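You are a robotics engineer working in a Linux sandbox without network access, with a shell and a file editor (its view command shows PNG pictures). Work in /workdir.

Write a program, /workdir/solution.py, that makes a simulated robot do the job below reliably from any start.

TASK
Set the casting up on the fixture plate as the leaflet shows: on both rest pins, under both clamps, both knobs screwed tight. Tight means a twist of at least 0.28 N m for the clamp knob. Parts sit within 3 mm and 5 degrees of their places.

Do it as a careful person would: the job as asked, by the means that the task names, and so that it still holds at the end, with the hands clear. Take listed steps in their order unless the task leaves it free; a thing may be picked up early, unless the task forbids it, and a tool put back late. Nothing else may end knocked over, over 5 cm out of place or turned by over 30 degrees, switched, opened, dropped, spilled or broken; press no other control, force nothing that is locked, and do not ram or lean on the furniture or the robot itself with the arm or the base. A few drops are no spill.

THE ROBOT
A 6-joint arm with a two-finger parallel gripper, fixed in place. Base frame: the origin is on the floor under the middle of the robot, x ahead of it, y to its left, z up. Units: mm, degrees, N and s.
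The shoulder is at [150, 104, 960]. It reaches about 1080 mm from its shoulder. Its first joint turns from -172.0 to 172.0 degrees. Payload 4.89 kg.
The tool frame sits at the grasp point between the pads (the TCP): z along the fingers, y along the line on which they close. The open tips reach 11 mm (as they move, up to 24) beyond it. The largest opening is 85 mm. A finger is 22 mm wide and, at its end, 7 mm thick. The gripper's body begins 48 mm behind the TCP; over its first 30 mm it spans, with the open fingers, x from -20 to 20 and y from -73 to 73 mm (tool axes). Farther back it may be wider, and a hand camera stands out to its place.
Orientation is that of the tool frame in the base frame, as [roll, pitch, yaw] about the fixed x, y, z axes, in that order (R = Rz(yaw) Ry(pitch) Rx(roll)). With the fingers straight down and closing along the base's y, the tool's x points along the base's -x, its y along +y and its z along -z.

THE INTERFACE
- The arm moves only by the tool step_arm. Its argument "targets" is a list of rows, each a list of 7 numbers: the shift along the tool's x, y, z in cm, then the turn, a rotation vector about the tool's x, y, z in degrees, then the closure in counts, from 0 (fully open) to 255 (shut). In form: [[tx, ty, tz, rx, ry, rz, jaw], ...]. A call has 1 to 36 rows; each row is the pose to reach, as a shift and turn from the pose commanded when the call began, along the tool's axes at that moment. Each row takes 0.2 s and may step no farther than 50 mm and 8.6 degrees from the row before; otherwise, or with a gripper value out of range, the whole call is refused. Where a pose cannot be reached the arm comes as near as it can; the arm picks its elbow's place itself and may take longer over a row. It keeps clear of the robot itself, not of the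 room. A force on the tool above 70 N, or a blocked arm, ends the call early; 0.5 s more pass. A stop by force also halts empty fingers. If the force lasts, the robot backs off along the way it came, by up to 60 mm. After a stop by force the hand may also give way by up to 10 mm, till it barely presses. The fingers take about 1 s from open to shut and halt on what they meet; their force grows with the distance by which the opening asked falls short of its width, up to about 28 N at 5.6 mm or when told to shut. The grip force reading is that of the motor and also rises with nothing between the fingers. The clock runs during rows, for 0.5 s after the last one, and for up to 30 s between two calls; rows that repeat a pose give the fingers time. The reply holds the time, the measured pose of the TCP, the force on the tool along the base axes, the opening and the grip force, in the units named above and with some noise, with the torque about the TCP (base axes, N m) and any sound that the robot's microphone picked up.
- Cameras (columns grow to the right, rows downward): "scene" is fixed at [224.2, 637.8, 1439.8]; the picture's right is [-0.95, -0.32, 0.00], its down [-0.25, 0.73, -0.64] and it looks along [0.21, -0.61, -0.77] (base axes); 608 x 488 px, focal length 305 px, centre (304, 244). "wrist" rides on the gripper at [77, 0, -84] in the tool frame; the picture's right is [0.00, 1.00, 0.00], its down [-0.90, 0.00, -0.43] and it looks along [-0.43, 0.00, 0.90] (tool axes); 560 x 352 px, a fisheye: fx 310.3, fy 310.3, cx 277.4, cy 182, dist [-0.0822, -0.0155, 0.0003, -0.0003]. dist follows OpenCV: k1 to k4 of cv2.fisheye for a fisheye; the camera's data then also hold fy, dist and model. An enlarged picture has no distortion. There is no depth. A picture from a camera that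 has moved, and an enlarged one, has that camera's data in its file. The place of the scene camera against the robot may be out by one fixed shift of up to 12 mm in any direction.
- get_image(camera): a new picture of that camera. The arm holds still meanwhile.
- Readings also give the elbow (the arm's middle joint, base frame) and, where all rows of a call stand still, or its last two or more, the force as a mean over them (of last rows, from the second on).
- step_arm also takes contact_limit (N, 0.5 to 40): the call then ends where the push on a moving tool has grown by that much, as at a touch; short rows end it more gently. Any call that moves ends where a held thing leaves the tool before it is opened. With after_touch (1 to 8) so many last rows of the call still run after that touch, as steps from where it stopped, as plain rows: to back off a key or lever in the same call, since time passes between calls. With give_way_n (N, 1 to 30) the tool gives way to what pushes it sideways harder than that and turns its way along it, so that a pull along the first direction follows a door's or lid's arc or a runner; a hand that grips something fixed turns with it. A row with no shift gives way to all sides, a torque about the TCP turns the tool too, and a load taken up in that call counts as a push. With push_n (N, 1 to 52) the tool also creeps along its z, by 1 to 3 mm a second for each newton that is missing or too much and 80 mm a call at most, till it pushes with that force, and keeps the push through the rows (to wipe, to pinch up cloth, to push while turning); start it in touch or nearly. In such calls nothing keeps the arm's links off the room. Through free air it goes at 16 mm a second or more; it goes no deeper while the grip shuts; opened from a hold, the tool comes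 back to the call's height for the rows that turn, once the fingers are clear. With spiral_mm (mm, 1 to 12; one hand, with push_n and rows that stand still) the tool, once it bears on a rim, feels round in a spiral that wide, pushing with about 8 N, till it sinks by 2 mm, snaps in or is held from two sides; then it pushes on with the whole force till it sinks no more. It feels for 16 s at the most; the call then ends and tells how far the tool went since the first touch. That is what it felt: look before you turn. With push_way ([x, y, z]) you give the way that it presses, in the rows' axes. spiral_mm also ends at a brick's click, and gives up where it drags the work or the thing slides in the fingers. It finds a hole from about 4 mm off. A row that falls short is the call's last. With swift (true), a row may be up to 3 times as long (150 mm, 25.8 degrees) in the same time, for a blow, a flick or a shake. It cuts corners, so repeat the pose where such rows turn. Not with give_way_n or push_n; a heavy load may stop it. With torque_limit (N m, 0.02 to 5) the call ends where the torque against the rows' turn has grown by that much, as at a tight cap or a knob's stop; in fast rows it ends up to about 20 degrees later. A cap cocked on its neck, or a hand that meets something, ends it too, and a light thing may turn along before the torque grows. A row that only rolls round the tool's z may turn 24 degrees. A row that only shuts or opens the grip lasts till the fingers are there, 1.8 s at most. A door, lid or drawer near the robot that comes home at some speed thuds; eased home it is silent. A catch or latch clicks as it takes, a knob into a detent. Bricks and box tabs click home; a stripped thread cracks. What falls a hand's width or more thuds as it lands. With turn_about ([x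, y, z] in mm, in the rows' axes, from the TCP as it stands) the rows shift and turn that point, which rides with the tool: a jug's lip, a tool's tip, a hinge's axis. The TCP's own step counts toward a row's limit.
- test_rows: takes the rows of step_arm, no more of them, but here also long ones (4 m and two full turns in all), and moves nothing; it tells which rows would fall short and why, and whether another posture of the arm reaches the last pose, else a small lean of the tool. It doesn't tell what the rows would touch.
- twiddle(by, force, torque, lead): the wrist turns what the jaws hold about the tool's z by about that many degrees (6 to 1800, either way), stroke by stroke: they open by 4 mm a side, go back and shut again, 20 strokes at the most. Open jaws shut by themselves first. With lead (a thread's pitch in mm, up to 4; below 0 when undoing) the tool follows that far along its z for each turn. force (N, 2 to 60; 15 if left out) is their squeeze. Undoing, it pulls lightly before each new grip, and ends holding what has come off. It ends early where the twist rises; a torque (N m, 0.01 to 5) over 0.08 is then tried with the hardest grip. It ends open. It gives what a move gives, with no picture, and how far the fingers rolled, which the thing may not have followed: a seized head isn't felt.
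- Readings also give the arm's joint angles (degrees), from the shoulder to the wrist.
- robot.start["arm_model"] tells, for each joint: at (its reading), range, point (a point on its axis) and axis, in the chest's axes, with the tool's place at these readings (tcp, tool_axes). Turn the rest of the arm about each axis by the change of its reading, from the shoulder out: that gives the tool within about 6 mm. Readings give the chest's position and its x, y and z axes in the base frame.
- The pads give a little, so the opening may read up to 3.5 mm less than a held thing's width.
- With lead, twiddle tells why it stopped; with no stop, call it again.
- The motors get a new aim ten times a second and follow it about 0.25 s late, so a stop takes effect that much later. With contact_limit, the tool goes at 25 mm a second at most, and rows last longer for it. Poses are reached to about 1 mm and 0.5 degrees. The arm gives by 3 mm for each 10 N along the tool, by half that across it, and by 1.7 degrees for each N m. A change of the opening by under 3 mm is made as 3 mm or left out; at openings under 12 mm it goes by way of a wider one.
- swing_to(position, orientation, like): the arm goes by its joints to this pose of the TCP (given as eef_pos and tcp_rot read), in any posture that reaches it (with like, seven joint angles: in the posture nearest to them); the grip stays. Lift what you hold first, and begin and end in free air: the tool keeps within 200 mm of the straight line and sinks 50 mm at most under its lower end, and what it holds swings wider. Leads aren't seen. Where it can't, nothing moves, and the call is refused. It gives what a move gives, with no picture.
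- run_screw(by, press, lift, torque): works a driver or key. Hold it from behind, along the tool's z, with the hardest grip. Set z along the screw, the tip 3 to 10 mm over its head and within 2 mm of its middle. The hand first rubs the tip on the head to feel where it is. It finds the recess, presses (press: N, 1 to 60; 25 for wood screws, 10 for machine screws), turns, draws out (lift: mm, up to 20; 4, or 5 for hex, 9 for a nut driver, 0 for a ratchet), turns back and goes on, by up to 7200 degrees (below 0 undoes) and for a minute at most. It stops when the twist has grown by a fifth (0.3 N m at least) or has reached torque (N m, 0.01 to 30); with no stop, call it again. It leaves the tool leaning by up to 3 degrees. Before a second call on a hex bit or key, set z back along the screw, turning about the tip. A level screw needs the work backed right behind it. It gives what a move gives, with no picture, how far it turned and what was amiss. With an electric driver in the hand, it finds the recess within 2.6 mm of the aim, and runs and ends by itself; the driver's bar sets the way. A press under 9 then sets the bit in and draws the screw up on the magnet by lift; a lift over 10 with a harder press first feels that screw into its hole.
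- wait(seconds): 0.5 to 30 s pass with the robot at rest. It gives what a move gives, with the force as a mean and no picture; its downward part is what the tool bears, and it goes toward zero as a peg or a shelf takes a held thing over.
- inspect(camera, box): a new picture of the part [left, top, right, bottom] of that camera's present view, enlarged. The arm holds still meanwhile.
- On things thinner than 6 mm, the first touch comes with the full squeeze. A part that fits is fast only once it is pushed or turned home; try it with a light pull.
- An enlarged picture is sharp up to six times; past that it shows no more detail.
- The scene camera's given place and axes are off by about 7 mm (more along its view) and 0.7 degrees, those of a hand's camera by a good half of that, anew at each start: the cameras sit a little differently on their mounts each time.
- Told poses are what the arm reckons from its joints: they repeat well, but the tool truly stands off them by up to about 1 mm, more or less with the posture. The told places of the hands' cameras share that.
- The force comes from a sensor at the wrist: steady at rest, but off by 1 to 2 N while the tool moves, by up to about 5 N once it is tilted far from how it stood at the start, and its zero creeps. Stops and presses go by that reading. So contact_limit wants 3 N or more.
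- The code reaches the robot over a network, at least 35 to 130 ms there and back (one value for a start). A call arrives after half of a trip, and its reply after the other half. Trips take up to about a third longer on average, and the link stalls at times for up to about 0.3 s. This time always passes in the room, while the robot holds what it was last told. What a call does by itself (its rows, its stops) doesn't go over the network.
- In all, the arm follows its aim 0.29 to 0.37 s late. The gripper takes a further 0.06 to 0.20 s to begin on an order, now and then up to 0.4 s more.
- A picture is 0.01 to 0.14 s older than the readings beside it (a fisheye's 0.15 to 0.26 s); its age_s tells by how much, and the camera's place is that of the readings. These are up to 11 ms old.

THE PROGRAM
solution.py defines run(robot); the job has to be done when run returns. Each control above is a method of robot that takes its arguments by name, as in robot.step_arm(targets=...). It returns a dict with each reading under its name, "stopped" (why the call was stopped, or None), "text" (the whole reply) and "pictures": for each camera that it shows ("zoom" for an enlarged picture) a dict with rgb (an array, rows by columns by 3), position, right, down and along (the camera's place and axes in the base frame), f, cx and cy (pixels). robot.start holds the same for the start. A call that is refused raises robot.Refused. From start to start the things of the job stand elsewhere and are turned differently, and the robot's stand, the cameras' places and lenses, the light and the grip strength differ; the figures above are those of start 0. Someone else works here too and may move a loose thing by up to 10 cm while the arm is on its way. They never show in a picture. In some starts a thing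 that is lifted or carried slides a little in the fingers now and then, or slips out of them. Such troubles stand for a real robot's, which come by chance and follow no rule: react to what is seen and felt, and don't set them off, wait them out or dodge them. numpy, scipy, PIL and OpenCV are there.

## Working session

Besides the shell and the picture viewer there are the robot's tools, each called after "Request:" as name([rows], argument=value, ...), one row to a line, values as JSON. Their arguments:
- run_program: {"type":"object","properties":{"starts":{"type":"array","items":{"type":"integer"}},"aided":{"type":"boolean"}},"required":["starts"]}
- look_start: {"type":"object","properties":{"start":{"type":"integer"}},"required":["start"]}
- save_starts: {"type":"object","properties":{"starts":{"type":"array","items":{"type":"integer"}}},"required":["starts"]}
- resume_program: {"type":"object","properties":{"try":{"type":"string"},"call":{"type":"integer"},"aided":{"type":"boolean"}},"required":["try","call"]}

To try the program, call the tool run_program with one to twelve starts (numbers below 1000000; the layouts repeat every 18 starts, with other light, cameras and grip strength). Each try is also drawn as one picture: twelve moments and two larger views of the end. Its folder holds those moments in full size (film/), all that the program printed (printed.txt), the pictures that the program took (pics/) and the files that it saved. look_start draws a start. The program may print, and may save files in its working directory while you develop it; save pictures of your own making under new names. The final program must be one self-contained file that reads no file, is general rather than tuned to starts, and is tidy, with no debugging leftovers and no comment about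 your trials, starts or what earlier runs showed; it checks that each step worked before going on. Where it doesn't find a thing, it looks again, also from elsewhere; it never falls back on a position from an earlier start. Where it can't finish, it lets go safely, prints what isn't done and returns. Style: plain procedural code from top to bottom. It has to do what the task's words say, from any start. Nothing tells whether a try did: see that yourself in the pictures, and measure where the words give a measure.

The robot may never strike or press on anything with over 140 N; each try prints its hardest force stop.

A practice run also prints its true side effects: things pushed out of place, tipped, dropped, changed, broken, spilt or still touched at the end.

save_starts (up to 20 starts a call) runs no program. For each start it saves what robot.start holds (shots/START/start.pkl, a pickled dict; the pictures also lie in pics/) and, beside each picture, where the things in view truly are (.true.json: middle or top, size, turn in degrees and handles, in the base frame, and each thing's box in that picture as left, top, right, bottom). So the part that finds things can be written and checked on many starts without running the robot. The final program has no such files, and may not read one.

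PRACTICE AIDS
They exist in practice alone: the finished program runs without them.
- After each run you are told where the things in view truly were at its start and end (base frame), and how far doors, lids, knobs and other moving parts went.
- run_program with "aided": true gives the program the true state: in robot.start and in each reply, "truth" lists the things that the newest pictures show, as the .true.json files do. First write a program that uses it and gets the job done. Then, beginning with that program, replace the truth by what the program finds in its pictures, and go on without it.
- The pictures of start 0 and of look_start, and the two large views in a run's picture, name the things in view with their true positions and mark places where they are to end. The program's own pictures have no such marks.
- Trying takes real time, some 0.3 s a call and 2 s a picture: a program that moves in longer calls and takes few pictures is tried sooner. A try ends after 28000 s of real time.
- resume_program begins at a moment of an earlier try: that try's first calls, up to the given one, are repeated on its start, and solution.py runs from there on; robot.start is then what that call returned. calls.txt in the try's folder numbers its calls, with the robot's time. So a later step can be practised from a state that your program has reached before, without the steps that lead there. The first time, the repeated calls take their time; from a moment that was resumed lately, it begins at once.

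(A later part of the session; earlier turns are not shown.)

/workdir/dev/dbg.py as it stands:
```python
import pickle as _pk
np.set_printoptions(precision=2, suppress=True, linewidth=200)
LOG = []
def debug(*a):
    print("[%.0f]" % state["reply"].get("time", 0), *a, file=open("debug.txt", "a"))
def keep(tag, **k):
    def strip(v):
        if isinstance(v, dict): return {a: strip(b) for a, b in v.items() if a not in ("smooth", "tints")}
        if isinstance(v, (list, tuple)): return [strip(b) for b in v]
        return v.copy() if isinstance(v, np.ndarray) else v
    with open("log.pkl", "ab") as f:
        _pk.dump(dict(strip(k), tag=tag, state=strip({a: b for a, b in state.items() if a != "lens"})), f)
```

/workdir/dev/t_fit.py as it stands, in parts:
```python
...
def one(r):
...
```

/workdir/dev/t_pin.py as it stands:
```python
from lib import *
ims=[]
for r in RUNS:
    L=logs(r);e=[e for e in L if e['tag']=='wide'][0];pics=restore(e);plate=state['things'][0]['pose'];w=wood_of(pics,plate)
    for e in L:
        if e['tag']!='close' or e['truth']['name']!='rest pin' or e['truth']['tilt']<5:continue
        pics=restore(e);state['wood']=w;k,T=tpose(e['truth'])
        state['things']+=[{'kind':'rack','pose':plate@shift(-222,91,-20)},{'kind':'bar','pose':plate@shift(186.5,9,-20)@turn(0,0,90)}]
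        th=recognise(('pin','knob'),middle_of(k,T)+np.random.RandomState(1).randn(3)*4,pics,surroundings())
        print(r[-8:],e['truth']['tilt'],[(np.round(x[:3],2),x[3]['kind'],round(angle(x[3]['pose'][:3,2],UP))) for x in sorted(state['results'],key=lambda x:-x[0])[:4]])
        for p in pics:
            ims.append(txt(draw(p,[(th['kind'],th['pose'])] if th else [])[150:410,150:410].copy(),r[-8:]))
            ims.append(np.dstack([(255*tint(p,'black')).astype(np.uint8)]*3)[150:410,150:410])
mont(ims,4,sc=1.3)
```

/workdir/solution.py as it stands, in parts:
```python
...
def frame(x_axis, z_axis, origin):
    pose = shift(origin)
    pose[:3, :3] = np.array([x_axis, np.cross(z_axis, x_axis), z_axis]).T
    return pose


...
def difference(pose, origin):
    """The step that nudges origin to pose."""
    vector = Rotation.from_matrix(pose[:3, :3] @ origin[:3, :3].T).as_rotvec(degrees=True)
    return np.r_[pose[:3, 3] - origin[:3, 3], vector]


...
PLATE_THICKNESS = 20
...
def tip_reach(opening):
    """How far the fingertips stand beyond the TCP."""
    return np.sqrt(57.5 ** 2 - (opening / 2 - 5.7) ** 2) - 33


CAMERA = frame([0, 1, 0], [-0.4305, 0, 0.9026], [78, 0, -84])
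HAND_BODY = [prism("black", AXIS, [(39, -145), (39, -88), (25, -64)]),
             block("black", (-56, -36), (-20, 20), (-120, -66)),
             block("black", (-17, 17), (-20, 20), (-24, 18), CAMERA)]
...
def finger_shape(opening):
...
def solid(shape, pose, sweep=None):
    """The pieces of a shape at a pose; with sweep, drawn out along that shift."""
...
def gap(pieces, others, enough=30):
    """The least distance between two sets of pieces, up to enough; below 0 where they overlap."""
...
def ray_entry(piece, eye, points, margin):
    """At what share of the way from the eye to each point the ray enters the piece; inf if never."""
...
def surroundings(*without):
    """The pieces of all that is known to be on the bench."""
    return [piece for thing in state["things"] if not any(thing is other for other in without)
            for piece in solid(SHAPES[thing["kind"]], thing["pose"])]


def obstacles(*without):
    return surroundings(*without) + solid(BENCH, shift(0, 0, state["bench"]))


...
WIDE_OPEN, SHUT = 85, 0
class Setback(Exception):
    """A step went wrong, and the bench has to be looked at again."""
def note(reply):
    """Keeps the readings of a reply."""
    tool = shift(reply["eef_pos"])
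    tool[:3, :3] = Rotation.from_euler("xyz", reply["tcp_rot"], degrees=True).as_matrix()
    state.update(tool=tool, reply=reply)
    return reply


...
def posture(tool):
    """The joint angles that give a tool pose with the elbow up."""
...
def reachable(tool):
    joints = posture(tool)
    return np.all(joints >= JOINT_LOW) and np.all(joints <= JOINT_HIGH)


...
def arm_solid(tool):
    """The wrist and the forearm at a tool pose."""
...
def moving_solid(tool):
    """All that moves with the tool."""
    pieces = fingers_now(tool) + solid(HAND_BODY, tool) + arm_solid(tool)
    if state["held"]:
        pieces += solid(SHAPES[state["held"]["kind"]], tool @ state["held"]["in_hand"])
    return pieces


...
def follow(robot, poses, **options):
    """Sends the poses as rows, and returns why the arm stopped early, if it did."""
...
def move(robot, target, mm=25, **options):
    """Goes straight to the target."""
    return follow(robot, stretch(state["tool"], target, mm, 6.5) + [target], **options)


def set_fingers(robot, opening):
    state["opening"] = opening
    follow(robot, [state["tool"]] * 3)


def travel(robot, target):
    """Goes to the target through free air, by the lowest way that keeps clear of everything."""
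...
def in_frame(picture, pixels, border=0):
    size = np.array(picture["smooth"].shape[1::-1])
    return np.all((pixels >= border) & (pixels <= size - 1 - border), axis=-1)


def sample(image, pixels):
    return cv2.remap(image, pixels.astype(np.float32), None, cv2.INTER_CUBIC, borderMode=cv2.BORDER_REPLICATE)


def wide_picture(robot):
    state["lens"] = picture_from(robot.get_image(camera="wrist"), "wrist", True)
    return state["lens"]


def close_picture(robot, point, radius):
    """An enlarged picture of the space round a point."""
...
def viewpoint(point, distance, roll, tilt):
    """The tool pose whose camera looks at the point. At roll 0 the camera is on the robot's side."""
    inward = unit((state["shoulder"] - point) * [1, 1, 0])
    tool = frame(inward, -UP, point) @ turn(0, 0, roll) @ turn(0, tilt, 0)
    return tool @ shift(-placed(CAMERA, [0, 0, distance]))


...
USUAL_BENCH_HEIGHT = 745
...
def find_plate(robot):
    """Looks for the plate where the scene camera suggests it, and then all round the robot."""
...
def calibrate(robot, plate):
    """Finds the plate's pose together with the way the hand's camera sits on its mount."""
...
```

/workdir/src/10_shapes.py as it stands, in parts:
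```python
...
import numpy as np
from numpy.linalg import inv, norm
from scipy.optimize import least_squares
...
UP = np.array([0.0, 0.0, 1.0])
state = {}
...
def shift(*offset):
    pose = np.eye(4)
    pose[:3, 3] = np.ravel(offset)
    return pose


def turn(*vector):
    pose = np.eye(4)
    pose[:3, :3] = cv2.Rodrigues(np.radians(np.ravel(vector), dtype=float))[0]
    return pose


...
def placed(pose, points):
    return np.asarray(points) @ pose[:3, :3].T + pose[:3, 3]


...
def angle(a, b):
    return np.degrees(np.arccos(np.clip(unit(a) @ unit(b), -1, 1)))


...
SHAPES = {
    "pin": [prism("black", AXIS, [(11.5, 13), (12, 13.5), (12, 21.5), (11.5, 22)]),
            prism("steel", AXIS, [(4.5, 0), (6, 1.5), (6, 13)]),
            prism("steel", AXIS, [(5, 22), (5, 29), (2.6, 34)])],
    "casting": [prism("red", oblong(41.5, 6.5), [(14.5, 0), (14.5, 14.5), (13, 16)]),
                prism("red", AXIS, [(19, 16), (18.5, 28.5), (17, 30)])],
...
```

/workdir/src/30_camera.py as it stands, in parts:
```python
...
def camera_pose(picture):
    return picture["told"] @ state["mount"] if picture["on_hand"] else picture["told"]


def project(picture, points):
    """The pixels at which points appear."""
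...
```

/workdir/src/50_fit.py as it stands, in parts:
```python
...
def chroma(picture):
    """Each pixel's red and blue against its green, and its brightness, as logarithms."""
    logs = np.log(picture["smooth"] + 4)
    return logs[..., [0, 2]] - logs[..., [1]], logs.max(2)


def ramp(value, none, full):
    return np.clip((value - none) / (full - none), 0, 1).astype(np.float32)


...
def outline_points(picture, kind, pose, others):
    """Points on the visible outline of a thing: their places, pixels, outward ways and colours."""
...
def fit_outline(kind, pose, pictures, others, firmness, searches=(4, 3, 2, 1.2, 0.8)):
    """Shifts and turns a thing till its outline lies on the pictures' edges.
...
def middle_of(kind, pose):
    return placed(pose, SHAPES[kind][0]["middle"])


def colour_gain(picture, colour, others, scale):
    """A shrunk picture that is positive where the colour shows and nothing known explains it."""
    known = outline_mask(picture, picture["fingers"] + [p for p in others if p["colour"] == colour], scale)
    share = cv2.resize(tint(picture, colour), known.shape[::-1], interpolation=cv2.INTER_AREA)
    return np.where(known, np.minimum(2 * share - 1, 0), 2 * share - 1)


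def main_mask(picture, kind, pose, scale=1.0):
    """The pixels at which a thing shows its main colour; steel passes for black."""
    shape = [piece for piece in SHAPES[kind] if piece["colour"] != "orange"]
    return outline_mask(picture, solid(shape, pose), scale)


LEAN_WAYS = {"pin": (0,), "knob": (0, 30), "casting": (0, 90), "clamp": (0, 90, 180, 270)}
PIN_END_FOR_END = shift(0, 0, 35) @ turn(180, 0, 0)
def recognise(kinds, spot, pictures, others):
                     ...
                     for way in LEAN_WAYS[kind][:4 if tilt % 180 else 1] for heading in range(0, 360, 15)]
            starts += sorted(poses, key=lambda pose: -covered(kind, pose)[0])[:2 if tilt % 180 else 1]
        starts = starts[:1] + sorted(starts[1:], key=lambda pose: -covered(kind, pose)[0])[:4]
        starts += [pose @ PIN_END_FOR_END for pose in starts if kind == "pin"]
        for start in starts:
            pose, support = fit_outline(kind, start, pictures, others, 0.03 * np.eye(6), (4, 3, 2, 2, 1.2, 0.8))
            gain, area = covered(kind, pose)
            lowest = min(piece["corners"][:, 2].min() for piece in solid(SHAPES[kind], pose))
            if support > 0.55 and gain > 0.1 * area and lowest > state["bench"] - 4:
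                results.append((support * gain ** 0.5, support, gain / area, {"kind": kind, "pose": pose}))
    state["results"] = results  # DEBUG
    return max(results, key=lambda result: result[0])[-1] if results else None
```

```bash
cd /workdir/dev; export OMP_NUM_THREADS=1 OPENBLAS_NUM_THREADS=1; python - <<'E'
p='/workdir/src/50_fit.py';s=open(p).read()
s=s.replace('''            if support > 0.55 and gain''','''            if state.get("verbose"): print(kind, round(angle(start[:3, 2], UP)), round(angle(pose[:3, 2], UP)), round(support, 2), round(gain / area, 2), round(lowest - state["bench"], 1), middle_of(kind, start) - spot)  # DEBUG
            if support > 0.55 and gain''')
open(p,'w').write(s)
E
sed -i "s/state\['wood'\]=w;k,T/state['wood']=w;state['verbose']=1;k,T/" t_pin.py; python t_pin.py | grep -v ^knob
```

```text
pin 0 7 0.24 0.53 -1.5 [-10.84  -5.6    5.87]
pin 63 65 0.34 0.62 7.8 [-12.46  -3.31   8.56]
pin 63 65 0.38 0.64 7.4 [-12.46  -3.31   8.56]
pin 127 123 0.32 0.49 5.0 [-11.42  -5.05   6.34]
pin 45 56 0.3 0.61 6.0 [-13.18  -3.65   9.04]
pin 180 163 0.26 0.56 -1.1 [-10.84  -5.6    5.87]
pin 117 115 0.32 0.57 6.3 [-12.46  -3.31   8.56]
pin 117 116 0.4 0.58 7.4 [-12.46  -3.31   8.56]
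pin 53 65 0.29 0.53 3.1 [-11.42  -5.05   6.34]
pin 135 136 0.28 0.58 5.5 [-13.18  -3.65   9.04]
_start10 63 []
pin 0 6 0.4 0.54 -4.5 [-7.6   0.88  5.13]
pin 127 127 0.87 0.61 0.2 [-7.52  2.18  3.3 ]
pin 127 127 0.86 0.61 0.2 [-7.52  2.18  3.3 ]
pin 23 38 0.33 0.58 -2.6 [-7.75  1.17  4.45]
pin 45 44 0.68 0.6 -3.4 [-7.75  1.17  4.45]
pin 180 174 0.38 0.5 -3.8 [-7.6   0.88  5.13]
pin 53 47 0.61 0.6 -3.1 [-7.52  2.18  3.3 ]
pin 53 54 0.66 0.57 -2.1 [-7.52  2.18  3.3 ]
pin 157 148 0.38 0.58 -1.5 [-7.75  1.17  4.45]
pin 135 127 0.87 0.61 0.2 [-7.75  1.17  4.45]
6_start4 127 [(array([22.89,  0.87,  0.61]), 'pin', 127), (array([22.84,  0.87,  0.61]), 'pin', 127), (array([22.71,  0.86,  0.61]), 'pin', 127), (array([17.65,  0.68,  0.6 ]), 'pin', 44)]
pin 0 7 0.27 0.11 12.7 [-7.14 11.09 19.33]
pin 45 55 0.32 0.46 -2.0 [-6.    4.53  3.83]
pin 45 56 0.32 0.46 -2.0 [-6.72  4.13  4.31]
pin 23 4 0.32 0.47 -4.7 [-6.1   3.28  4.49]
pin 155 159 0.39 0.45 -4.7 [-5.34  4.01  3.34]
pin 180 164 0.24 0.06 13.4 [-7.14 11.09 19.33]
pin 135 140 0.34 0.42 0.9 [-6.    4.53  3.83]
pin 135 134 0.31 0.48 -3.0 [-6.72  4.13  4.31]
pin 157 160 0.34 0.45 -4.7 [-6.1   3.28  4.49]
pin 25 7 0.31 0.49 -4.7 [-5.34  4.01  3.34]
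_start14 127 []
pin 0 11 0.15 -0.36 -14.2 [ -8.83 -11.46  -5.23]
pin 127 132 0.2 -0.21 -10.4 [ -9.11 -11.86  -6.53]
pin 127 139 0.18 -0.18 -12.8 [ -9.11 -11.86  -6.53]
pin 90 93 0.2 -0.23 -5.4 [ -9.12 -11.33  -6.07]
pin 45 37 0.16 -0.35 -14.5 [ -8.83 -11.46  -5.23]
pin 180 160 0.17 -0.36 -7.6 [ -8.83 -11.46  -5.23]
pin 53 48 0.16 -0.27 -11.6 [ -9.11 -11.86  -6.53]
pin 53 46 0.13 -0.28 -10.8 [ -9.11 -11.86  -6.53]
pin 90 86 0.17 -0.28 -7.5 [ -9.12 -11.33  -6.07]
pin 135 134 0.27 -0.13 -10.2 [ -8.83 -11.46  -5.23]
_start22 127 []
```

```bash
cd /workdir/dev; export OMP_NUM_THREADS=1 OPENBLAS_NUM_THREADS=1; python - <<'E'
p='/workdir/src/50_fit.py';s=open(p).read()
i=s.index('LEAN_WAYS =')
s=s[:i]+'''def edge_maps(picture, scale):
    """Twelve shrunk pictures, each showing the edges that face one way."""
    image = picture["smooth"]
    down, right = np.gradient(image, axis=(0, 1))
    slopes = np.array([norm(right * way[0] + down * way[1], axis=2) for way in EDGE_WAYS])
    steepest = slopes.max(0) + 1e-6
    clear = ramp(steepest / (norm(image, axis=2) + 25), 0.015, 0.05)
    spread = np.ones((int(1.5 / scale) | 1,) * 2, np.uint8)
    maps = [cv2.dilate(clear * (slope / steepest) ** 12, spread) for slope in slopes]
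    return np.array([cv2.GaussianBlur(cv2.resize(one, None, fx=scale, fy=scale, interpolation=cv2.INTER_AREA),
                                      (0, 0), 0.7) for one in maps])


EDGE_WAYS = np.array([(np.cos(a), np.sin(a)) for a in np.radians(range(0, 180, 15))], np.float32)
LEAN_WAYS = {"pin": (0,), "knob": (0, 30), "casting": (0, 90), "clamp": (0, 90, 180, 270)}
PIN_END_FOR_END = shift(0, 0, 35) @ turn(180, 0, 0)


def recognise(kinds, spot, pictures, others):
    """The thing, of kinds of one colour, that the pictures show near the spot; or None."""
    reach = 24
    offsets = np.mgrid[-18:18:25j, -18:18:25j, -18:18:25j].reshape(3, -1).T
    scales = [norm(spot - camera_pose(picture)[:3, 3]) / picture["f"] for picture in pictures]
    views = []
    for picture, scale in zip(pictures, scales):
        gain = colour_gain(picture, SHAPES[kinds[0]][0]["colour"], others, scale)
        edges = np.pad(edge_maps(picture, scale), ((0,), (reach,), (reach,)))
        moves = (project(picture, spot + offsets) - project(picture, spot)) * scale
        views.append((picture, scale, gain, sliding_window_view(edges, (2 * reach + 1,) * 2, (1, 2)),
                      np.clip(moves.round().astype(int) + reach, 0, 2 * reach)))

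    def best_place(kind, rotation):
        pose = shift(spot - middle_of(kind, rotation)) @ rotation
        scores = np.where(lowest_point(kind, pose) + offsets[:, 2] > state["bench"] - 3, 0.0, -9)
        for picture, scale, gain, edges, moves in views:
            mask = main_mask(picture, kind, pose, scale).astype(np.float32)
            match = 0.3 * cv2.matchTemplate(np.pad(gain, reach), mask, cv2.TM_CCORR) / (mask.sum() + 1)
            outline = outline_points(picture, kind, pose, [])
            if outline:
                pixels, ways = (np.concatenate([piece[k] for piece in outline]) for k in (1, 2))
                columns, rows = ((pixels + 0.5) * scale).astype(int).T
                match += edges[abs(ways @ EDGE_WAYS.T).argmax(1), rows, columns].mean(0)
            scores += match[moves[:, 1], moves[:, 0]]
        return scores.max(), shift(offsets[scores.argmax()]) @ pose

    results = []
    for kind in kinds:
        starts = []
        for tilt in (0, 23, 45, 63, 90, 127, 155, 180):
            tries = [best_place(kind, turn(0, 0, heading) @ turn(0, tilt, 0) @ turn(0, 0, way))
                     for way in LEAN_WAYS[kind][:4 if tilt % 180 else 1] for heading in range(0, 360, 15)]
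            starts += sorted(tries, key=lambda one: -one[0])[:2 if tilt % 180 else 1]
        starts = [pose for _, pose in starts[:1] + sorted(starts[1:], key=lambda one: -one[0])[:3]]
        starts += [pose @ PIN_END_FOR_END for pose in starts if kind == "pin"]
        for start in starts:
            pose, support = fit_outline(kind, start, pictures, others, 0.03 * np.eye(6), (4, 3, 2, 2, 1.2, 0.8))
            masks = [(main_mask(picture, kind, pose, scale), gain) for picture, scale, gain, *_ in views]
            gain, area = np.sum([((mask * gain).sum(), mask.sum()) for mask, gain in masks], axis=0)
            if state.get("verbose"): print(kind, round(angle(start[:3, 2], UP)), round(angle(pose[:3, 2], UP)), round(support, 2), round(gain / area, 2), round(lowest_point(kind, pose) - state["bench"], 1), middle_of(kind, start) - spot)  # DEBUG
            if support > 0.55 and gain > 0.1 * area and lowest_point(kind, pose) > state["bench"] - 3:
                results.append((support * gain ** 0.5, support, gain / area, {"kind": kind, "pose": pose}))
    state["results"] = results  # DEBUG
    return max(results, key=lambda result: result[0])[-1] if results else None


'''
s=s.replace('''def colour_gain(''','''def lowest_point(kind, pose):
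    return min(placed(pose, piece["corners"])[:, 2].min() for piece in SHAPES[kind])


def colour_gain(''')
open(p,'w').write(s)
p='/workdir/src/10_shapes.py';s=open(p).read()
s=s.replace('from numpy.linalg','from numpy.lib.stride_tricks import sliding_window_view\nfrom numpy.linalg')
open(p,'w').write(s)
E
time python t_pin.py | grep -v ^knob; time python t_fit.py
```

```text
pin 0 8 0.38 0.47 -2.3 [-9.   4.5  4.5]
pin 63 63 0.87 0.59 -0.5 [-6.  3.  0.]
pin 127 117 0.55 0.53 -0.5 [-6.   1.5  0. ]
pin 63 63 0.88 0.6 -0.6 [-6.   3.   1.5]
pin 180 166 0.4 0.45 -3.6 [-9.   4.5  4.5]
pin 117 117 0.57 0.52 -0.5 [-6.  3. -0.]
pin 53 63 0.89 0.59 -0.6 [-6.   1.5 -0. ]
pin 117 117 0.57 0.52 -0.4 [-6.   3.   1.5]
_start10 63 [(array([22.8 ,  0.89,  0.59]), 'pin', 63), (array([22.76,  0.88,  0.6 ]), 'pin', 63), (array([22.39,  0.87,  0.59]), 'pin', 63), (array([13.87,  0.57,  0.52]), 'pin', 117)]
pin 0 7 0.4 0.54 -4.7 [-9.   1.5  6. ]
pin 127 127 0.86 0.62 0.2 [-6.  3.  3.]
pin 127 127 0.87 0.61 0.2 [-7.5  3.   3. ]
pin 45 44 0.69 0.6 -3.5 [-9.   1.5  4.5]
pin 180 175 0.35 0.51 -3.6 [-9.   1.5  6. ]
pin 53 45 0.65 0.59 -3.4 [-6.  3.  3.]
pin 53 45 0.7 0.59 -3.4 [-7.5  3.   3. ]
pin 135 127 0.87 0.61 0.2 [-9.   1.5  4.5]
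6_start4 127 [(array([22.9 ,  0.87,  0.61]), 'pin', 127), (array([22.78,  0.87,  0.61]), 'pin', 127), (array([22.74,  0.86,  0.62]), 'pin', 127)]
pin 0 4 0.32 0.45 -3.8 [-6.   4.5  6. ]
pin 127 127 0.94 0.53 -0.3 [-6.   3.   1.5]
pin 127 127 0.94 0.53 -0.3 [-6.  3.  3.]
pin 45 47 0.44 0.5 -2.9 [-7.5  3.   4.5]
pin 180 173 0.44 0.45 -3.9 [-6.   4.5  6. ]
pin 53 47 0.46 0.49 -2.8 [-6.   3.   1.5]
pin 53 47 0.48 0.49 -2.8 [-6.  3.  3.]
pin 135 127 0.94 0.53 -0.2 [-7.5  3.   4.5]
_start14 127 [(array([23.59,  0.94,  0.53]), 'pin', 127), (array([23.56,  0.94,  0.53]), 'pin', 127), (array([23.49,  0.94,  0.53]), 'pin', 127)]
pin 0 13 0.33 0.53 -3.2 [-9.   1.5  4.5]
pin 127 128 0.81 0.61 0.1 [-6.   3.   1.5]
pin 127 128 0.81 0.61 0.1 [-6.   3.   1.5]
pin 63 54 0.59 0.59 -2.5 [-6.   3.   1.5]
pin 180 171 0.38 0.47 -2.6 [-9.   1.5  4.5]
pin 53 54 0.6 0.6 -2.5 [-6.   3.   1.5]
pin 53 54 0.61 0.6 -2.5 [-6.   3.   1.5]
pin 117 127 0.81 0.61 0.2 [-6.   3.   1.5]
_start22 127 [(array([21.03,  0.81,  0.61]), 'pin', 128), (array([20.92,  0.81,  0.61]), 'pin', 128), (array([20.9 ,  0.81,  0.61]), 'pin', 127), (array([15.51,  0.61,  0.6 ]), 'pin', 54)]
casting 15 [0.21 0.52 0.33 0.77 0.25] [0.91 0.91 0.94 0.56 0.58 0.6 ] 1.9554330666859945
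pin 30 [0.32 0.36 0.33 0.23 0.  ] [0.81 0.87 0.96 0.31 0.36 0.45] 3.546258473396301
clamp 30 [0.46 0.48 0.38 0.47 0.21] [0.67 0.81 0.9  0.6  0.67 0.8 ] 2.6375714937845864
knob 30 [0.35 0.27 0.27 0.36 0.29] [0.84 0.91 0.96 0.8  0.81 0.83] 3.4731668551762898
real	0m16.884s
user	0m16.611s
sys	0m0.174s

real	2m49.017s
user	5m18.096s
sys	0m1.445s
```

```bash
cd /workdir; cat > src/60_look.py <<'E'
# ------------------------------------------------------- looking for things

def extent_of(kind):
    return {"casting": 72, "rack": 75, "bar": 75}.get(kind, 52)


def look_closely(robot, spot, radius, seen_along, others):
    """An enlarged picture of a spot, with a free line of sight and from a new direction."""
    ring = spot + [(x, y, 0) for x in (-12, 0, 12) for y in (-12, 0, 12)]
    near = [piece for piece in others if norm(piece["middle"] - spot) < piece["radius"] + 100]

    def drawback(view):
        eye = (view @ CAMERA)[:3, 3]
        hidden = sum(np.mean(ray_entry(piece, eye, ring, 0) < 1) for piece in near)
        return (300 * hidden + sum(10 * max(0, 45 - angle(spot - eye, way)) for way in seen_along)
                + 4 * max(0, angle(eye - spot, UP) - 30) + norm(eye - spot)
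                + 0.5 * norm(difference(view, state["tool"])[3:]))

    views = [viewpoint(spot, distance, roll, tilt) for distance in (230, 280)
             for roll in range(-150, 151, 30) for tilt in (-35, -20, -5, 10, 25)]
    everything = obstacles()
    for view in sorted(filter(reachable, views), key=drawback):
        if gap(moving_solid(view), everything) >= 30 and view[2, 3] > state["bench"] + 85:
            travel(robot, view)
            return close_picture(robot, spot, radius)
    raise Setback("a spot on the bench can't be looked at")


def examine(robot, kinds, spot):
    """Looks at a spot from several sides. Returns the thing that is there, or None."""
    pictures, others = [], surroundings()
    for _ in range(3):
        ways = [spot - camera_pose(picture)[:3, 3] for picture in pictures]
        pictures.append(look_closely(robot, spot, extent_of(kinds[0]), ways, others))
        thing = recognise(kinds, spot, pictures[-2:], others) if len(pictures) > 1 else None
        if len(pictures) > 1: keep("examine", pics=pictures[-2:], spot=spot, kinds=kinds, thing=thing); debug("examine", kinds, spot, thing and (thing["kind"], versus_truth(thing), max(state["results"], key=lambda r: r[0])[1].round(2)))  # DEBUG
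        if thing:
            state["things"].append(thing)
            return thing
    return None


E
cat > src/70_grip.py <<'E'
# ------------------------------------------------------------ planning grips

# Where the pads may take a part: a drawback, the point between them, how far the tips
# reach past it, the width there, and the turns of the hand about the part's axis.
HOLDS = {
    "pin": [(0, (0, 0, 17.5), 3, 24, range(0, 360, 15))],
    "knob": [(0, (0, 0, 20), 9, 36, range(0, 360, 60)), (30, (0, 0, 20), 2, 36, range(0, 360, 60))],
    "casting": [(0, (0, 0, 9), 6, 42, (0, 180)), (40, (0, 0, 23), 5, 37.5, range(0, 360, 15))],
    "clamp": [(abs(x + 8), (x, 0, 31), 7, 26, (0, 180)) for x in (-8, -18, 2, -28)],
}
APPROACH = 45


def grips(kind):
    """Each way to hold a part, with the tool's pose in the part's frame."""
    return [{"drawback": drawback, "width": width, "lean": abs(lean),
             "tool": (shift(point) @ turn(0, 0, spin) @ turn(0, 180 + lean, 0)
                      @ shift(0, 0, depth - tip_reach(width)))}
            for drawback, point, depth, width, spins in HOLDS[kind]
            for spin in spins for lean in np.arange(-180, 180, 11.25)]


def room_for_hand(tool, width, others):
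    """The opening with which the hand best gets to a grip and away, and the room it then has."""
    back = -APPROACH * tool[:3, 2]
    if not reachable(tool) or not reachable(shift(back) @ tool):
        return 0, -1
    if gap(solid(HAND_BODY, tool, back) + arm_solid(tool), others, 8) < 8:
        return 0, -1
    rooms = [(width + 2 * play, gap(solid(finger_shape(width + 2 * play), tool, back), others, play))
             for play in (6, 4, 2.5)]
    return max(rooms, key=lambda room: room[1])


E
cat >> dev/dbg.py <<'E'
_KIND={'bearing casting':'casting','rest pin':'pin','heel clamp':'clamp','clamp knob':'knob','leaflet':'leaflet'}
_MID={'casting':[0,0,15],'pin':[0,0,17],'clamp':[-3,0,18.5],'knob':[0,0,13.5],'leaflet':[0,96.5,133]}
_picture_from = picture_from
def picture_from(reply, name, on_hand):
    state["truth"] = reply.get("truth", [])
    return _picture_from(reply, name, on_hand)
def versus_truth(thing):
    ts = [t for t in state.get("truth", []) if _KIND.get(t["name"]) == thing["kind"]]
    tilt = round(float(angle(thing["pose"][:3, 2], UP)), 1)
    if not ts: return "tilt %s" % tilt
    c = placed(thing["pose"], _MID[thing["kind"]])
    t = min(ts, key=lambda t: norm(c - t["centre"]))
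    return "err %s tilt %s/%s" % (c - t["centre"], tilt, t["tilt"])
E
cat > dev/run_x1.py <<'E'
def in_hand(robot, thing):
    pose = state["tool"] @ thing["in_hand"]
    pic = close_picture(robot, middle_of(thing["kind"], pose), extent_of(thing["kind"]))
    R = state["tool"][:3, :3].T
    F = np.diag([.1, .1, .1, 1, .03, 1]) @ np.kron(np.eye(2), R)
    new, support = fit_outline(thing["kind"], pose, [pic], surroundings(), F)
    debug("in hand", thing["kind"], np.kron(np.eye(2), R) @ difference(new, pose), round(support, 2), versus_truth(dict(thing, pose=pose)), versus_truth(dict(thing, pose=new)))
    keep("hand", pics=[pic], thing=dict(thing, pose=new), old=pose)
    return new

def rd(tag, goal=None, thing=None):
    r = state["reply"]
    debug(tag, r["stopped"], np.array(r["contact_force"]), np.array(r["torque"]), r["grip_width"], difference(inv(goal) @ state["tool"] @ thing["in_hand"], np.eye(4)) if thing else "")

def run(robot):
    start = robot.start
    state.update(shoulder=np.add(start["chest position"], start["arm_model"]["point"][0]), bench=USUAL_BENCH_HEIGHT,
                 mount=np.eye(4), held=None, things=[], opening=WIDE_OPEN)
    note(start)
    state["lens"] = picture_from(start, "wrist", True)
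    plate = {"kind": "plate", "pose": find_plate(robot)}
    state["bench"] = plate["pose"][2, 3] - PLATE_THICKNESS
    state["things"].append(plate)
    calibrate(robot, plate)
    P = plate["pose"]
    truth = {tuple(t["centre"]): t for t in start["truth"]}
    travel(robot, viewpoint(P[:3, 3], 450, 0, 0))
    p = wide_picture(robot)
    truth.update({tuple(t["centre"]): t for t in state["truth"]})
    X,Y=np.meshgrid(np.arange(-350,350,10.),np.arange(-200,150,10.));g=placed(P,np.stack([X,Y,0*X-20],-1))
    state["wood"] = np.median(sample(chroma(p)[0].copy(),project(p,g))[in_frame(p,project(p,g))],0)
    state['things']+=[{'kind':'rack','pose':P@shift(-222,91,-20)},{'kind':'bar','pose':P@shift(186.5,9,-20)@turn(0,0,90)}]
    for t in truth.values():
        if t["name"] == "leaflet":
            state["things"].append({"kind": "leaflet", "pose": shift(*t["centre"][:2], state["bench"]) @ turn(0, 0, t["yaw"]) @ shift(0, -96.5, 0)})
    for t in truth.values():
        if t["name"] != "leaflet": examine(robot, (_KIND[t["name"]],), np.array(t["centre"], float))
    steps = [("pin", shift(-38, 0, -13)), ("pin", shift(38, 0, -13)), ("casting", shift(0, 0, 9)), ("clamp", shift(-75, 0, 0)), ("clamp", shift(75, 0, 0) @ turn(0, 0, 180)), ("knob", shift(-75, 0, 37)), ("knob", shift(75, 0, 37))]
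    for kind, place in steps:
        thing = [t for t in state["things"] if t["kind"] == kind and not t.get("fitted")][0]
        others = obstacles(thing)
        spins = {"pin": range(0, 360, 90), "knob": range(0, 360, 90), "casting": (0, 180), "clamp": (0,)}[kind]
        best = None
        for grip in grips(kind):
            if grip["lean"] > (30 if kind == "clamp" else 0): continue
            tool = thing["pose"] @ grip["tool"]
            opening, room = room_for_hand(tool, grip["width"], others)
            if room < 0.5: continue
            for spin in spins:
                goal = P @ place @ turn(0, 0, spin)
                o2, r2 = room_for_hand(goal @ grip["tool"], grip["width"], others)
                if r2 < 0.5: continue
                cost = grip["drawback"] + grip["lean"] - 10 * room - 10 * r2 + 0.1 * abs(posture(tool)[6]) + 0.1 * abs(posture(goal @ grip["tool"])[6])
                if best is None or cost < best[0]: best = cost, grip, tool, opening, goal, o2
        _, grip, tool, opening, goal, o2 = best
        debug(kind, "grip", grip["drawback"], grip["lean"], opening, o2)
        state["opening"] = opening
        travel(robot, tool @ shift(0, 0, -APPROACH))
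        pic = close_picture(robot, middle_of(kind, thing["pose"]), extent_of(kind))
        new, support = fit_outline(kind, thing["pose"], [pic], surroundings(thing), np.diag([.1, .1, 3, 1, 1, .03]))
        debug("check", difference(new, thing["pose"]), support)
        keep("check", pics=[pic], thing=dict(thing, pose=new))
        move(robot, tool, contact_limit=8); rd("down")
        set_fingers(robot, SHUT); rd("shut")
        thing["in_hand"] = inv(state["tool"]) @ thing["pose"]
        state["things"] = [t for t in state["things"] if t is not thing]
        state["held"] = thing
        in_hand(robot, thing)
        move(robot, shift(0, 0, 40) @ state["tool"], 10)
        in_hand(robot, thing)
        rise = {"pin": 13, "casting": 12, "clamp": 23, "knob": 11}[kind] + 8
        travel(robot, goal @ shift(0, 0, rise + 12) @ inv(thing["in_hand"]))
        thing["in_hand"] = inv(state["tool"]) @ in_hand(robot, thing)
        move(robot, goal @ shift(0, 0, rise) @ inv(thing["in_hand"]), 10); rd("hover", goal, thing)
        move(robot, goal @ shift(0, 0, -1) @ inv(thing["in_hand"]), 2.5, contact_limit=6); rd("in", goal, thing)
        debug(state["reply"]["text"][-300:])
        if kind == "knob":
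            for _ in range(3):
                note(robot.twiddle(by=1800, force=20, torque=0.4, lead=1.25)); rd("tw", goal, thing)
                debug(state["reply"]["text"])
        elif (inv(goal) @ state["tool"] @ thing["in_hand"])[2, 3] > 2:
            follow(robot, [state["tool"]] * 3, push_n=12, spiral_mm=3); rd("spiral", goal, thing)
            debug(state["reply"]["text"])
        set_fingers(robot, o2)
        state["held"] = None
        thing.update(pose=goal, fitted=True)
        move(robot, state["tool"] @ shift(0, 0, -APPROACH), 10)
        note(robot.wait(seconds=0.5))
        pic = close_picture(robot, middle_of(kind, thing["pose"]), extent_of(kind))
        new, support = fit_outline(kind, thing["pose"], [pic], surroundings(thing), np.diag([3, 3, .1, .1, .1, .03]))
        debug("seated", difference(new, thing["pose"]), support, versus_truth(thing))
        keep("seated", pics=[pic], thing=dict(thing, pose=new))
        state["things"].append(thing)
E
cat src/[0-9]*.py dev/dbg.py dev/run_x1.py > solution.py; python -c "import solution"
```

```text
(no output)
```

Request:
run_program(starts=[1,5], aided=true)

```text
start 1: the program ran to its end; ended at 668 s after 170 calls; force stops 0; side effects: none; picture: runs/008_start1/film.png
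truly, at the start (base frame, mm): bearing casting middle [48.0, 771.0, 745.0], turned 4.0 degrees; rest pin middle [-66.0, 588.0, 747.0], turned -163.0 degrees; heel clamp middle [358.0, 805.0, 738.0], turned -158.0 degrees; rest pin middle [97.0, 717.0, 747.0], turned 106.0 degrees; heel clamp middle [462.0, 531.0, 738.0], turned 128.0 degrees; clamp knob middle [148.0, 566.0, 744.0], turned -89.0 degrees; clamp knob middle [216.0, 797.0, 744.0], turned -62.0 degrees
truly, at the end (base frame, mm): bearing casting middle [107.0, 651.0, 774.0], turned 10.0 degrees; rest pin middle [70.0, 644.0, 754.0], turned 136.0 degrees; heel clamp middle [30.0, 637.0, 769.0], turned -171.0 degrees; rest pin middle [144.0, 658.0, 754.0], turned 63.0 degrees; heel clamp middle [184.0, 664.0, 769.0], turned 8.0 degrees; clamp knob middle [33.0, 637.0, 801.0], turned -126.0 degrees; clamp knob middle [181.0, 664.0, 801.0], turned -103.0 degrees; leaflet middle [9.0, 920.0, 863.0], turned 13.0 degrees

start 5: the program ran to its end; ended at 620 s after 169 calls; force stops 0; side effects: none; picture: runs/008_start5/film.png
truly, at the start (base frame, mm): bearing casting middle [-11.0, 544.0, 755.0], turned -88.0 degrees; rest pin middle [-23.0, 679.0, 757.0], turned 138.0 degrees; heel clamp middle [500.0, 607.0, 748.0], turned 57.0 degrees; rest pin middle [290.0, 477.0, 757.0], turned -1.0 degrees; heel clamp middle [512.0, 709.0, 748.0], turned 56.0 degrees; clamp knob middle [408.0, 459.0, 754.0], turned 167.0 degrees; clamp knob middle [288.0, 533.0, 754.0], turned -77.0 degrees
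truly, at the end (base frame, mm): bearing casting middle [248.0, 636.0, 784.0], turned -177.0 degrees; rest pin middle [210.0, 633.0, 764.0], turned 97.0 degrees; heel clamp middle [170.0, 631.0, 779.0], turned -177.0 degrees; rest pin middle [286.0, 638.0, 764.0], turned -33.0 degrees; heel clamp middle [326.0, 640.0, 779.0], turned 3.0 degrees; clamp knob middle [173.0, 631.0, 811.0], turned 166.0 degrees; clamp knob middle [323.0, 640.0, 811.0], turned -134.0 degrees; leaflet middle [337.0, 921.0, 873.0], turned 19.0 degrees
```

```bash
cd /workdir; cut -c1-420 runs/008_start1/debug.txt | grep -v -E '^(chest|elbow|joint|tcp_rot|eef_pos|contact_f|torque|grip_w|finger_f|time)' | cut -c1-330
```

```text
[25] calibration [-1.31  1.85  3.42  0.18  0.17  0.58] [106.84 651.71 751.33] [11, 13, 9, 10, 12] 0.23236325441945835
[41] examine ('casting',) [ 48. 771. 745.] ('casting', 'err [0.09 1.02 1.38] tilt 1.1/0', np.float64(0.93))
[51] examine ('pin',) [-66. 588. 747.] ('pin', 'err [0.06 0.72 1.04] tilt 0.1/0', np.float64(0.96))
[62] examine ('clamp',) [358. 805. 738.] ('clamp', 'err [-0.15  1.39  1.05] tilt 23.4/23', np.float64(0.92))
[76] examine ('pin',) [ 97. 717. 747.] ('pin', 'err [-0.36  0.78  1.35] tilt 0.6/0', np.float64(0.86))
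[90] examine ('clamp',) [462. 531. 738.] ('clamp', 'err [0.3  1.03 1.39] tilt 24.0/23', np.float64(0.7))
[104] examine ('knob',) [148. 566. 744.] ('knob', 'err [0.37 0.4  0.52] tilt 1.1/0', np.float64(0.9))
[118] examine ('knob',) [216. 797. 744.] ('knob', 'err [-0.38  0.5   1.02] tilt 0.7/0', np.float64(0.91))
[118] pin grip 0 0.0 36 36
[128] check [-0.15  0.14  0.05  0.04  0.   -0.51] 0.9457364341085271
[131] down None [0.8 0.  0.6] [0.02 0.13 0.03] 35.9 
[133] shut None [ 0.6 -0.2  0.3] [0.01 0.12 0.01] 23.7 
[133] in hand pin [-0.95  0.5   0.25  0.04 -3.2   0.  ] 0.93 err [0.06 0.72 1.04] tilt 0.1/0 err [-0.45  0.62  0.77] tilt 3.2/0
[135] in hand pin [-1.2   0.55  0.4   0.08 -3.75  0.  ] 0.93 err [0.36 1.42 0.84] tilt 0.1/0 err [-0.22  1.4   0.4 ] tilt 3.7/0
[140] in hand pin [-0.46  0.7   0.1   0.04 -2.32  0.  ] 0.95 err [1.17 0.75 0.94] tilt 0.1/0 err [0.54 1.15 0.83] tilt 2.4/0
[141] hover None [ 0.4  0.  -0.1] [0.02 0.04 0.02] 23.7 [ 0.13 -0.48 21.13 -0.08 -0.18  0.17]
[144] in stopped in row 10: the force on the tool changed by as much as was asked; the commanded pose now lies on the row's line, as far along as the tool got [ 0.7 -0.2  0.5] [0.12 0.02 0.02] 23.7 [-0.78 -0.24  0.32 -0.15  0.36 -0.42]
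[144] llow a turn about the tool's z of: [130.0, -210.0]
stopped in row 10: the force on the tool changed by as much as was asked; the commanded pose now lies on the row's line, as far along as the tool got
[148] seated [ 0.05 -0.02  0.24  0.31  0.27  0.8 ] 0.9896907216494846 err [-0.55  0.93  1.33] tilt 0.0/0
[148] pin grip 0 0.0 29.0 36
[152] check [-0.02  0.09 -0.01  0.01 -0.1  -4.26] 0.9056603773584906
[154] down None [0.4 0.1 0.6] [-0.02  0.07  0.02] 29.6 
[156] shut None [ 0.3 -0.1  1.1] [0.02 0.09 0.03] 23.9 
[156] in hand pin [-5.08  1.23  7.73 -0.02 13.61  0.01] 0.6 err [0.64 0.78 1.35] tilt 0.6/1 err [-2.2   9.54 -6.8 ] tilt 13.3/1
[158] in hand pin [-0.23  1.2   0.07  0.26 -0.66  0.  ] 0.85 err [0.84 0.78 1.55] tilt 0.6/1 err [-0.43  0.6   1.49] tilt 1.0/1
[162] in hand pin [-1.2   0.8   0.74  0.46 -3.04  0.03] 0.9 err [0.88 0.64 1.06] tilt 0.1/2 err [0.28 1.41 0.3 ] tilt 3.1/2
[163] hover None [ 0.6 -0.7 -0.2] [0.1  0.1  0.02] 23.9 [-0.7   0.   21.29  0.14 -0.04 -0.58]
[166] in stopped in row 9: the force on the tool changed by as much as was asked; the commanded pose now lies on the row's line, as far along as the tool got [1.4 0.3 0.6] [0.16 0.13 0.03] 23.9 [ 0.45  1.16  2.99  0.35 -0.11  0.02]
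[166] allow a turn about the tool's z of: [160.0, -190.0]
stopped in row 9: the force on the tool changed by as much as was asked; the commanded pose now lies on the row's line, as far along as the tool got
[178] spiral stopped in row 3: it sank and bears again, or is held from two sides; the commanded pose is now the measured one [0.6 0.8 0.2] [-0.02  0.1   0.02] 23.7 [ 0.37  0.46 -0.99  0.91  0.46  0.58]
[178] time: 178.3
mean force: [0.12, -0.21, 7.92]
the tool went since the first touch: [0.3, -1.1, -3.9]
stopped in row 3: it sank and bears again, or is held from two sides; the commanded pose is now the measured one
[183] seated [ 0.03 -0.02  0.05  0.47  0.18  1.17] 0.9578947368421052 err [-0.77  0.49  1.33] tilt 0.0/0
[183] casting grip 0 0.0 54 54
[187] check [ 0.06  0.22  0.04  0.25 -0.07 -0.06] 0.9943181818181818
[190] down None [ 0.7 -0.2  0.4] [0.03 0.09 0.02] 54.3 
[192] shut None [ 1.  -1.2  0.9] [0.11 0.33 0.07] 41.6 
[192] in hand casting [-0.4   0.34 -0.5  -0.21  0.1   0.15] 0.94 err [0.09 1.02 1.38] tilt 1.1/0 err [0.5  1.34 1.88] tilt 0.9/0
[194] in hand casting [-0.02  0.48 -0.11 -0.25  0.08  0.19] 0.96 err [0.29 0.81 0.98] tilt 1.2/0 err [0.31 1.22 1.08] tilt 1.0/0
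[197] in hand casting [ 0.02  0.75 -0.05 -0.3  -0.11  0.22] 0.91 err [-0.67  0.61  1.69] tilt 0.2/1 err [-0.83  1.27  1.73] tilt 0.4/1
[199] hover None [ 0.5 -0.3 -4.6] [0.05 0.07 0.02] 41.1 [-0.63 -0.72 20.   -0.2   0.31  0.28]
[201] in None [-0.2 -0.2 -1. ] [-0.01 -0.04  0.04] 41.1 [ 0.36 -0.27  0.4   0.   -0.19 -0.32]
[201] 0.01, -0.04, 0.04]
[206] seated [-0.28 -0.1  -0.07  0.5  -0.02 -0.32] 0.9943181818181818 err [-0.16  1.71  1.33] tilt 0.0/0
[206] clamp grip 0 11.25 38 38
[210] check [-0.18  0.02  0.1  -0.19 -0.06 -0.05] 1.0
[213] down None [ 0.6 -0.2 -0.1] [0.03 0.07 0.02] 38.0 
[214] shut None [ 1.   0.1 -0.1] [0.   0.12 0.02] 26.0 
[214] in hand clamp [ 0.41  0.71 -0.25  0.21  0.62  0.02] 0.99 err [0.85 0.39 1.05] tilt 23.4/23 err [0.42 1.06 1.34] tilt 24.1/23
[216] in hand clamp [ 0.08  0.52 -0.24  0.24  0.61  0.05] 0.99 err [ 0.65 -0.21  0.65] tilt 23.4/23 err [0.58 0.41 0.86] tilt 24.1/23
[223] in hand clamp [ 0.21  0.55 -0.51  0.26  0.68  0.18] 0.97 err [-0.17  0.45  0.77] tilt 0.6/1 err [-0.36  1.05  1.27] tilt 0.2/1
[225] hover None [ 1.2 -0.4 -1.8] [0.06 0.18 0.06] 26.0 [-0.04 -0.28 31.04 -0.12  0.12 -0.1 ]
[228] in None [ 1.9 -0.7  1.4] [0.09 0.28 0.06] 26.0 [ 0.06  0.26  0.42 -0.02  0.22 -0.18]
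[228] 0.09, 0.28, 0.06]
[233] seated [-0.13 -0.07 -0.41  0.24 -0.58 -0.16] 0.9894179894179894 err [0.1  0.79 0.83] tilt 0.0/0
[233] clamp grip 0 0.0 38 38
[239] check [ 0.24 -0.57 -0.02 -0.21 -0.34  0.42] 0.8875739644970414
[241] down None [-0.7 -0.2  1.6] [-0.03 -0.16 -0.02] 38.5 
[243] shut None [ 0.  -0.9  1.3] [ 0.06 -0.14 -0.03] 26.0 
[243] in hand clamp [ 0.45  0.39 -0.32  0.16  0.28  0.48] 0.84 err [0.3  1.03 1.39] tilt 24.0/23 err [0.25 0.41 1.52] tilt 23.7/23
[245] in hand clamp [ 0.29  0.03 -0.02  0.17  0.26  0.42] 0.9 err [-0.01 -0.05  1.68] tilt 23.9/23 err [ 0.05 -0.24  1.6 ] tilt 23.7/23
[251] in hand clamp [0.89 0.27 0.02 0.12 0.7  0.4 ] 0.9 err [1.08 1.3  0.6 ] tilt 0.3/1 err [0.38 1.46 0.54] tilt 0.9/1
[252] hover None [ 0.1 -0.4 -1.8] [0.06 0.03 0.02] 26.0 [-0.2   0.22 30.54 -0.09  0.11 -0.29]
[255] in stopped in row 12: the force on the tool changed by as much as was asked; the commanded pose now lies on the row's line, as far along as the tool got [ 1.5 -0.4 -2.1] [0.09 0.07 0.01] 26.0 [-0.93 -0.35  7.25 -0.09  0.01 -0.29]
[255] llow a turn about the tool's z of: [110.0, -230.0]
stopped in row 12: the force on the tool changed by as much as was asked; the commanded pose now lies on the row's line, as far along as the tool got
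[273] spiral None [-7.5 17.   2.8] [-0.01  0.23 -0.1 ] 26.0 [-2.27  0.47 -0.48 -0.29 -0.49  0.12]
[273] time: 273.3
mean force: [0.44, 0.2, 5.4]
the tool went since the first touch: [1.7, -1.0, -0.2]
[278] seated [ 0.04 -0.02  1.91 -0.59  6.63  0.01] 0.7869822485207101 err [-2.41  1.63  0.83] tilt 0.0/0
[278] knob grip 0 0.0 48 48
[283] check [-0.23  0.08  0.1   0.11 -0.14  0.46] 0.8833333333333333
[286] down None [0.6 0.  0. ] [0.   0.08 0.02] 48.4 
[287] shut None [0.6 0.2 0.4] [-0.02  0.13  0.03] 35.9 
[287] in hand knob [-0.36  0.82 -0.65  0.22 -0.95 -0.24] 0.89 err [0.37 0.4  0.52] tilt 1.1/0 err [-0.49  0.52  1.19] tilt 1.8/0
[289] in hand knob [ 0.5   0.72 -0.96  0.28  0.98 -0.13] 1.0 err [0.51 1.07 0.22] tilt 1.0/0 err [-0.26  0.78  1.19] tilt 0.7/0
[292] in hand knob [ 0.71  0.47 -1.15  0.29  1.11 -0.13] 0.97 err [0.31 0.84 0.53] tilt 0.2/2 err [-0.35  0.6   1.68] tilt 1.4/2
[294] hover None [ 0.8 -0.3  0. ] [0.05 0.12 0.02] 35.9 [-0.08 -0.18 18.63  0.28 -0.02  0.16]
[296] in stopped in row 6: the force on the tool changed by as much as was asked; the commanded pose now lies on the row's line, as far along as the tool got [ 1.2 -0.5  0.5] [-0.05  0.22  0.01] 35.9 [ 0.04 -0.7   7.93  0.16  0.17  0.17]
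[296] allow a turn about the tool's z of: [160.0, -180.0]
stopped in row 6: the force on the tool changed by as much as was asked; the commanded pose now lies on the row's line, as far along as the tool got
[366] tw None [ 0.6 -0.3 -0.1] [0.04 0.08 0.01] 52.8 [   0.37    1.4     5.69    0.3     3.58 -140.51]
[366] time: 365.6
mean force: [0.66, -0.69, 0.06]
fingers rolled: 1040.0
strokes: 7
[433] tw None [0.4 0.  0.7] [-0.02  0.04  0.02] 54.1 [   0.4     1.04    4.5     0.63    3.8  -141.1 ]
[433] time: 433.2
mean force: [0.69, -0.18, 0.55]
fingers rolled: 900.0
strokes: 6
[470] tw the twist at the wrist rose to the torque asked for [ 0.7 -0.5 -0.2] [0.07 0.09 0.02] 54.1 [ 0.56 -1.61  4.73 -0.17 -0.88 44.14]
[470] time: 470.3
mean force: [0.64, -0.7, -0.04]
fingers rolled: 230.0
strokes: 4
stopped: the twist at the wrist rose to the torque asked for
[475] seated [ -0.04  -0.07   0.35   1.83   0.29 -16.56] 0.9904761904761905 err [0.05 1.32 0.83] tilt 0.0/0
[475] knob grip 0 0.0 48 48
[478] check [-0.17  0.13  0.08  0.02 -0.19  0.13] 0.8991596638655462
[481] down None [ 0.9 -0.2  0.6] [0.01 0.11 0.02] 48.1 
[483] shut None [ 0.7 -0.1  0.7] [-0.02  0.11  0.03] 35.9 
[483] in hand knob [ 0.23  1.16 -0.66 -0.02  0.62  0.25] 0.97 err [0.62 0.5  1.02] tilt 0.7/0 err [-0.39  1.05  1.69] tilt 1.0/0
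[485] in hand knob [-0.19  0.98 -0.69  0.01  0.45  0.29] 1.0 err [ 0.22 -0.1   1.72] tilt 0.7/0 err [-0.45  0.67  2.42] tilt 0.8/0
[488] in hand knob [ 0.16  1.02 -0.49 -0.01  0.49  0.21] 0.98 err [-0.05  0.43  1.53] tilt 0.3/1 err [-0.74  1.18  2.01] tilt 0.8/1
[489] hover None [ 0.4 -0.6  0. ] [0.07 0.04 0.03] 35.9 [ 0.02 -0.53 18.98  0.04 -0.2   0.22]
[491] in stopped in row 7: the force on the tool changed by as much as was asked; the commanded pose now lies on the row's line, as far along as the tool got [ 0.5 -0.3  0.6] [ 0.09  0.07 -0.01] 35.9 [-0.15  0.19  8.29  0.17 -0.24  0.22]
[491] allow a turn about the tool's z of: [140.0, -200.0]
stopped in row 7: the force on the tool changed by as much as was asked; the commanded pose now lies on the row's line, as far along as the tool got
[560] tw None [ 0.8 -0.4 -0.1] [0.05 0.1  0.03] 54.1 [   0.46   -1.37    6.69    0.5    -0.42 -120.48]
[560] time: 559.7
mean force: [0.63, -0.85, -0.25]
fingers rolled: 1020.0
strokes: 7
[626] tw None [ 0.2 -0.4  0. ] [0.04 0.03 0.02] 53.6 [   0.44   -1.11    4.19    0.46   -0.25 -120.48]
[626] time: 626.1
mean force: [0.56, -0.65, 0.17]
fingers rolled: 900.0
strokes: 6
[663] tw the twist at the wrist rose to the torque asked for [ 0.4 -0.5  0.3] [0.06 0.06 0.01] 54.1 [-0.84  0.45  4.2   1.13  0.68 36.81]
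[663] time: 663.0
mean force: [0.57, -0.49, 0.13]
fingers rolled: 236.0
strokes: 4
stopped: the twist at the wrist rose to the torque asked for
[668] seated [ -0.02  -0.03   0.7    0.79  -0.11 -23.75] 0.9905660377358491 err [-0.36  1.09  0.83] tilt 0.0/0
```

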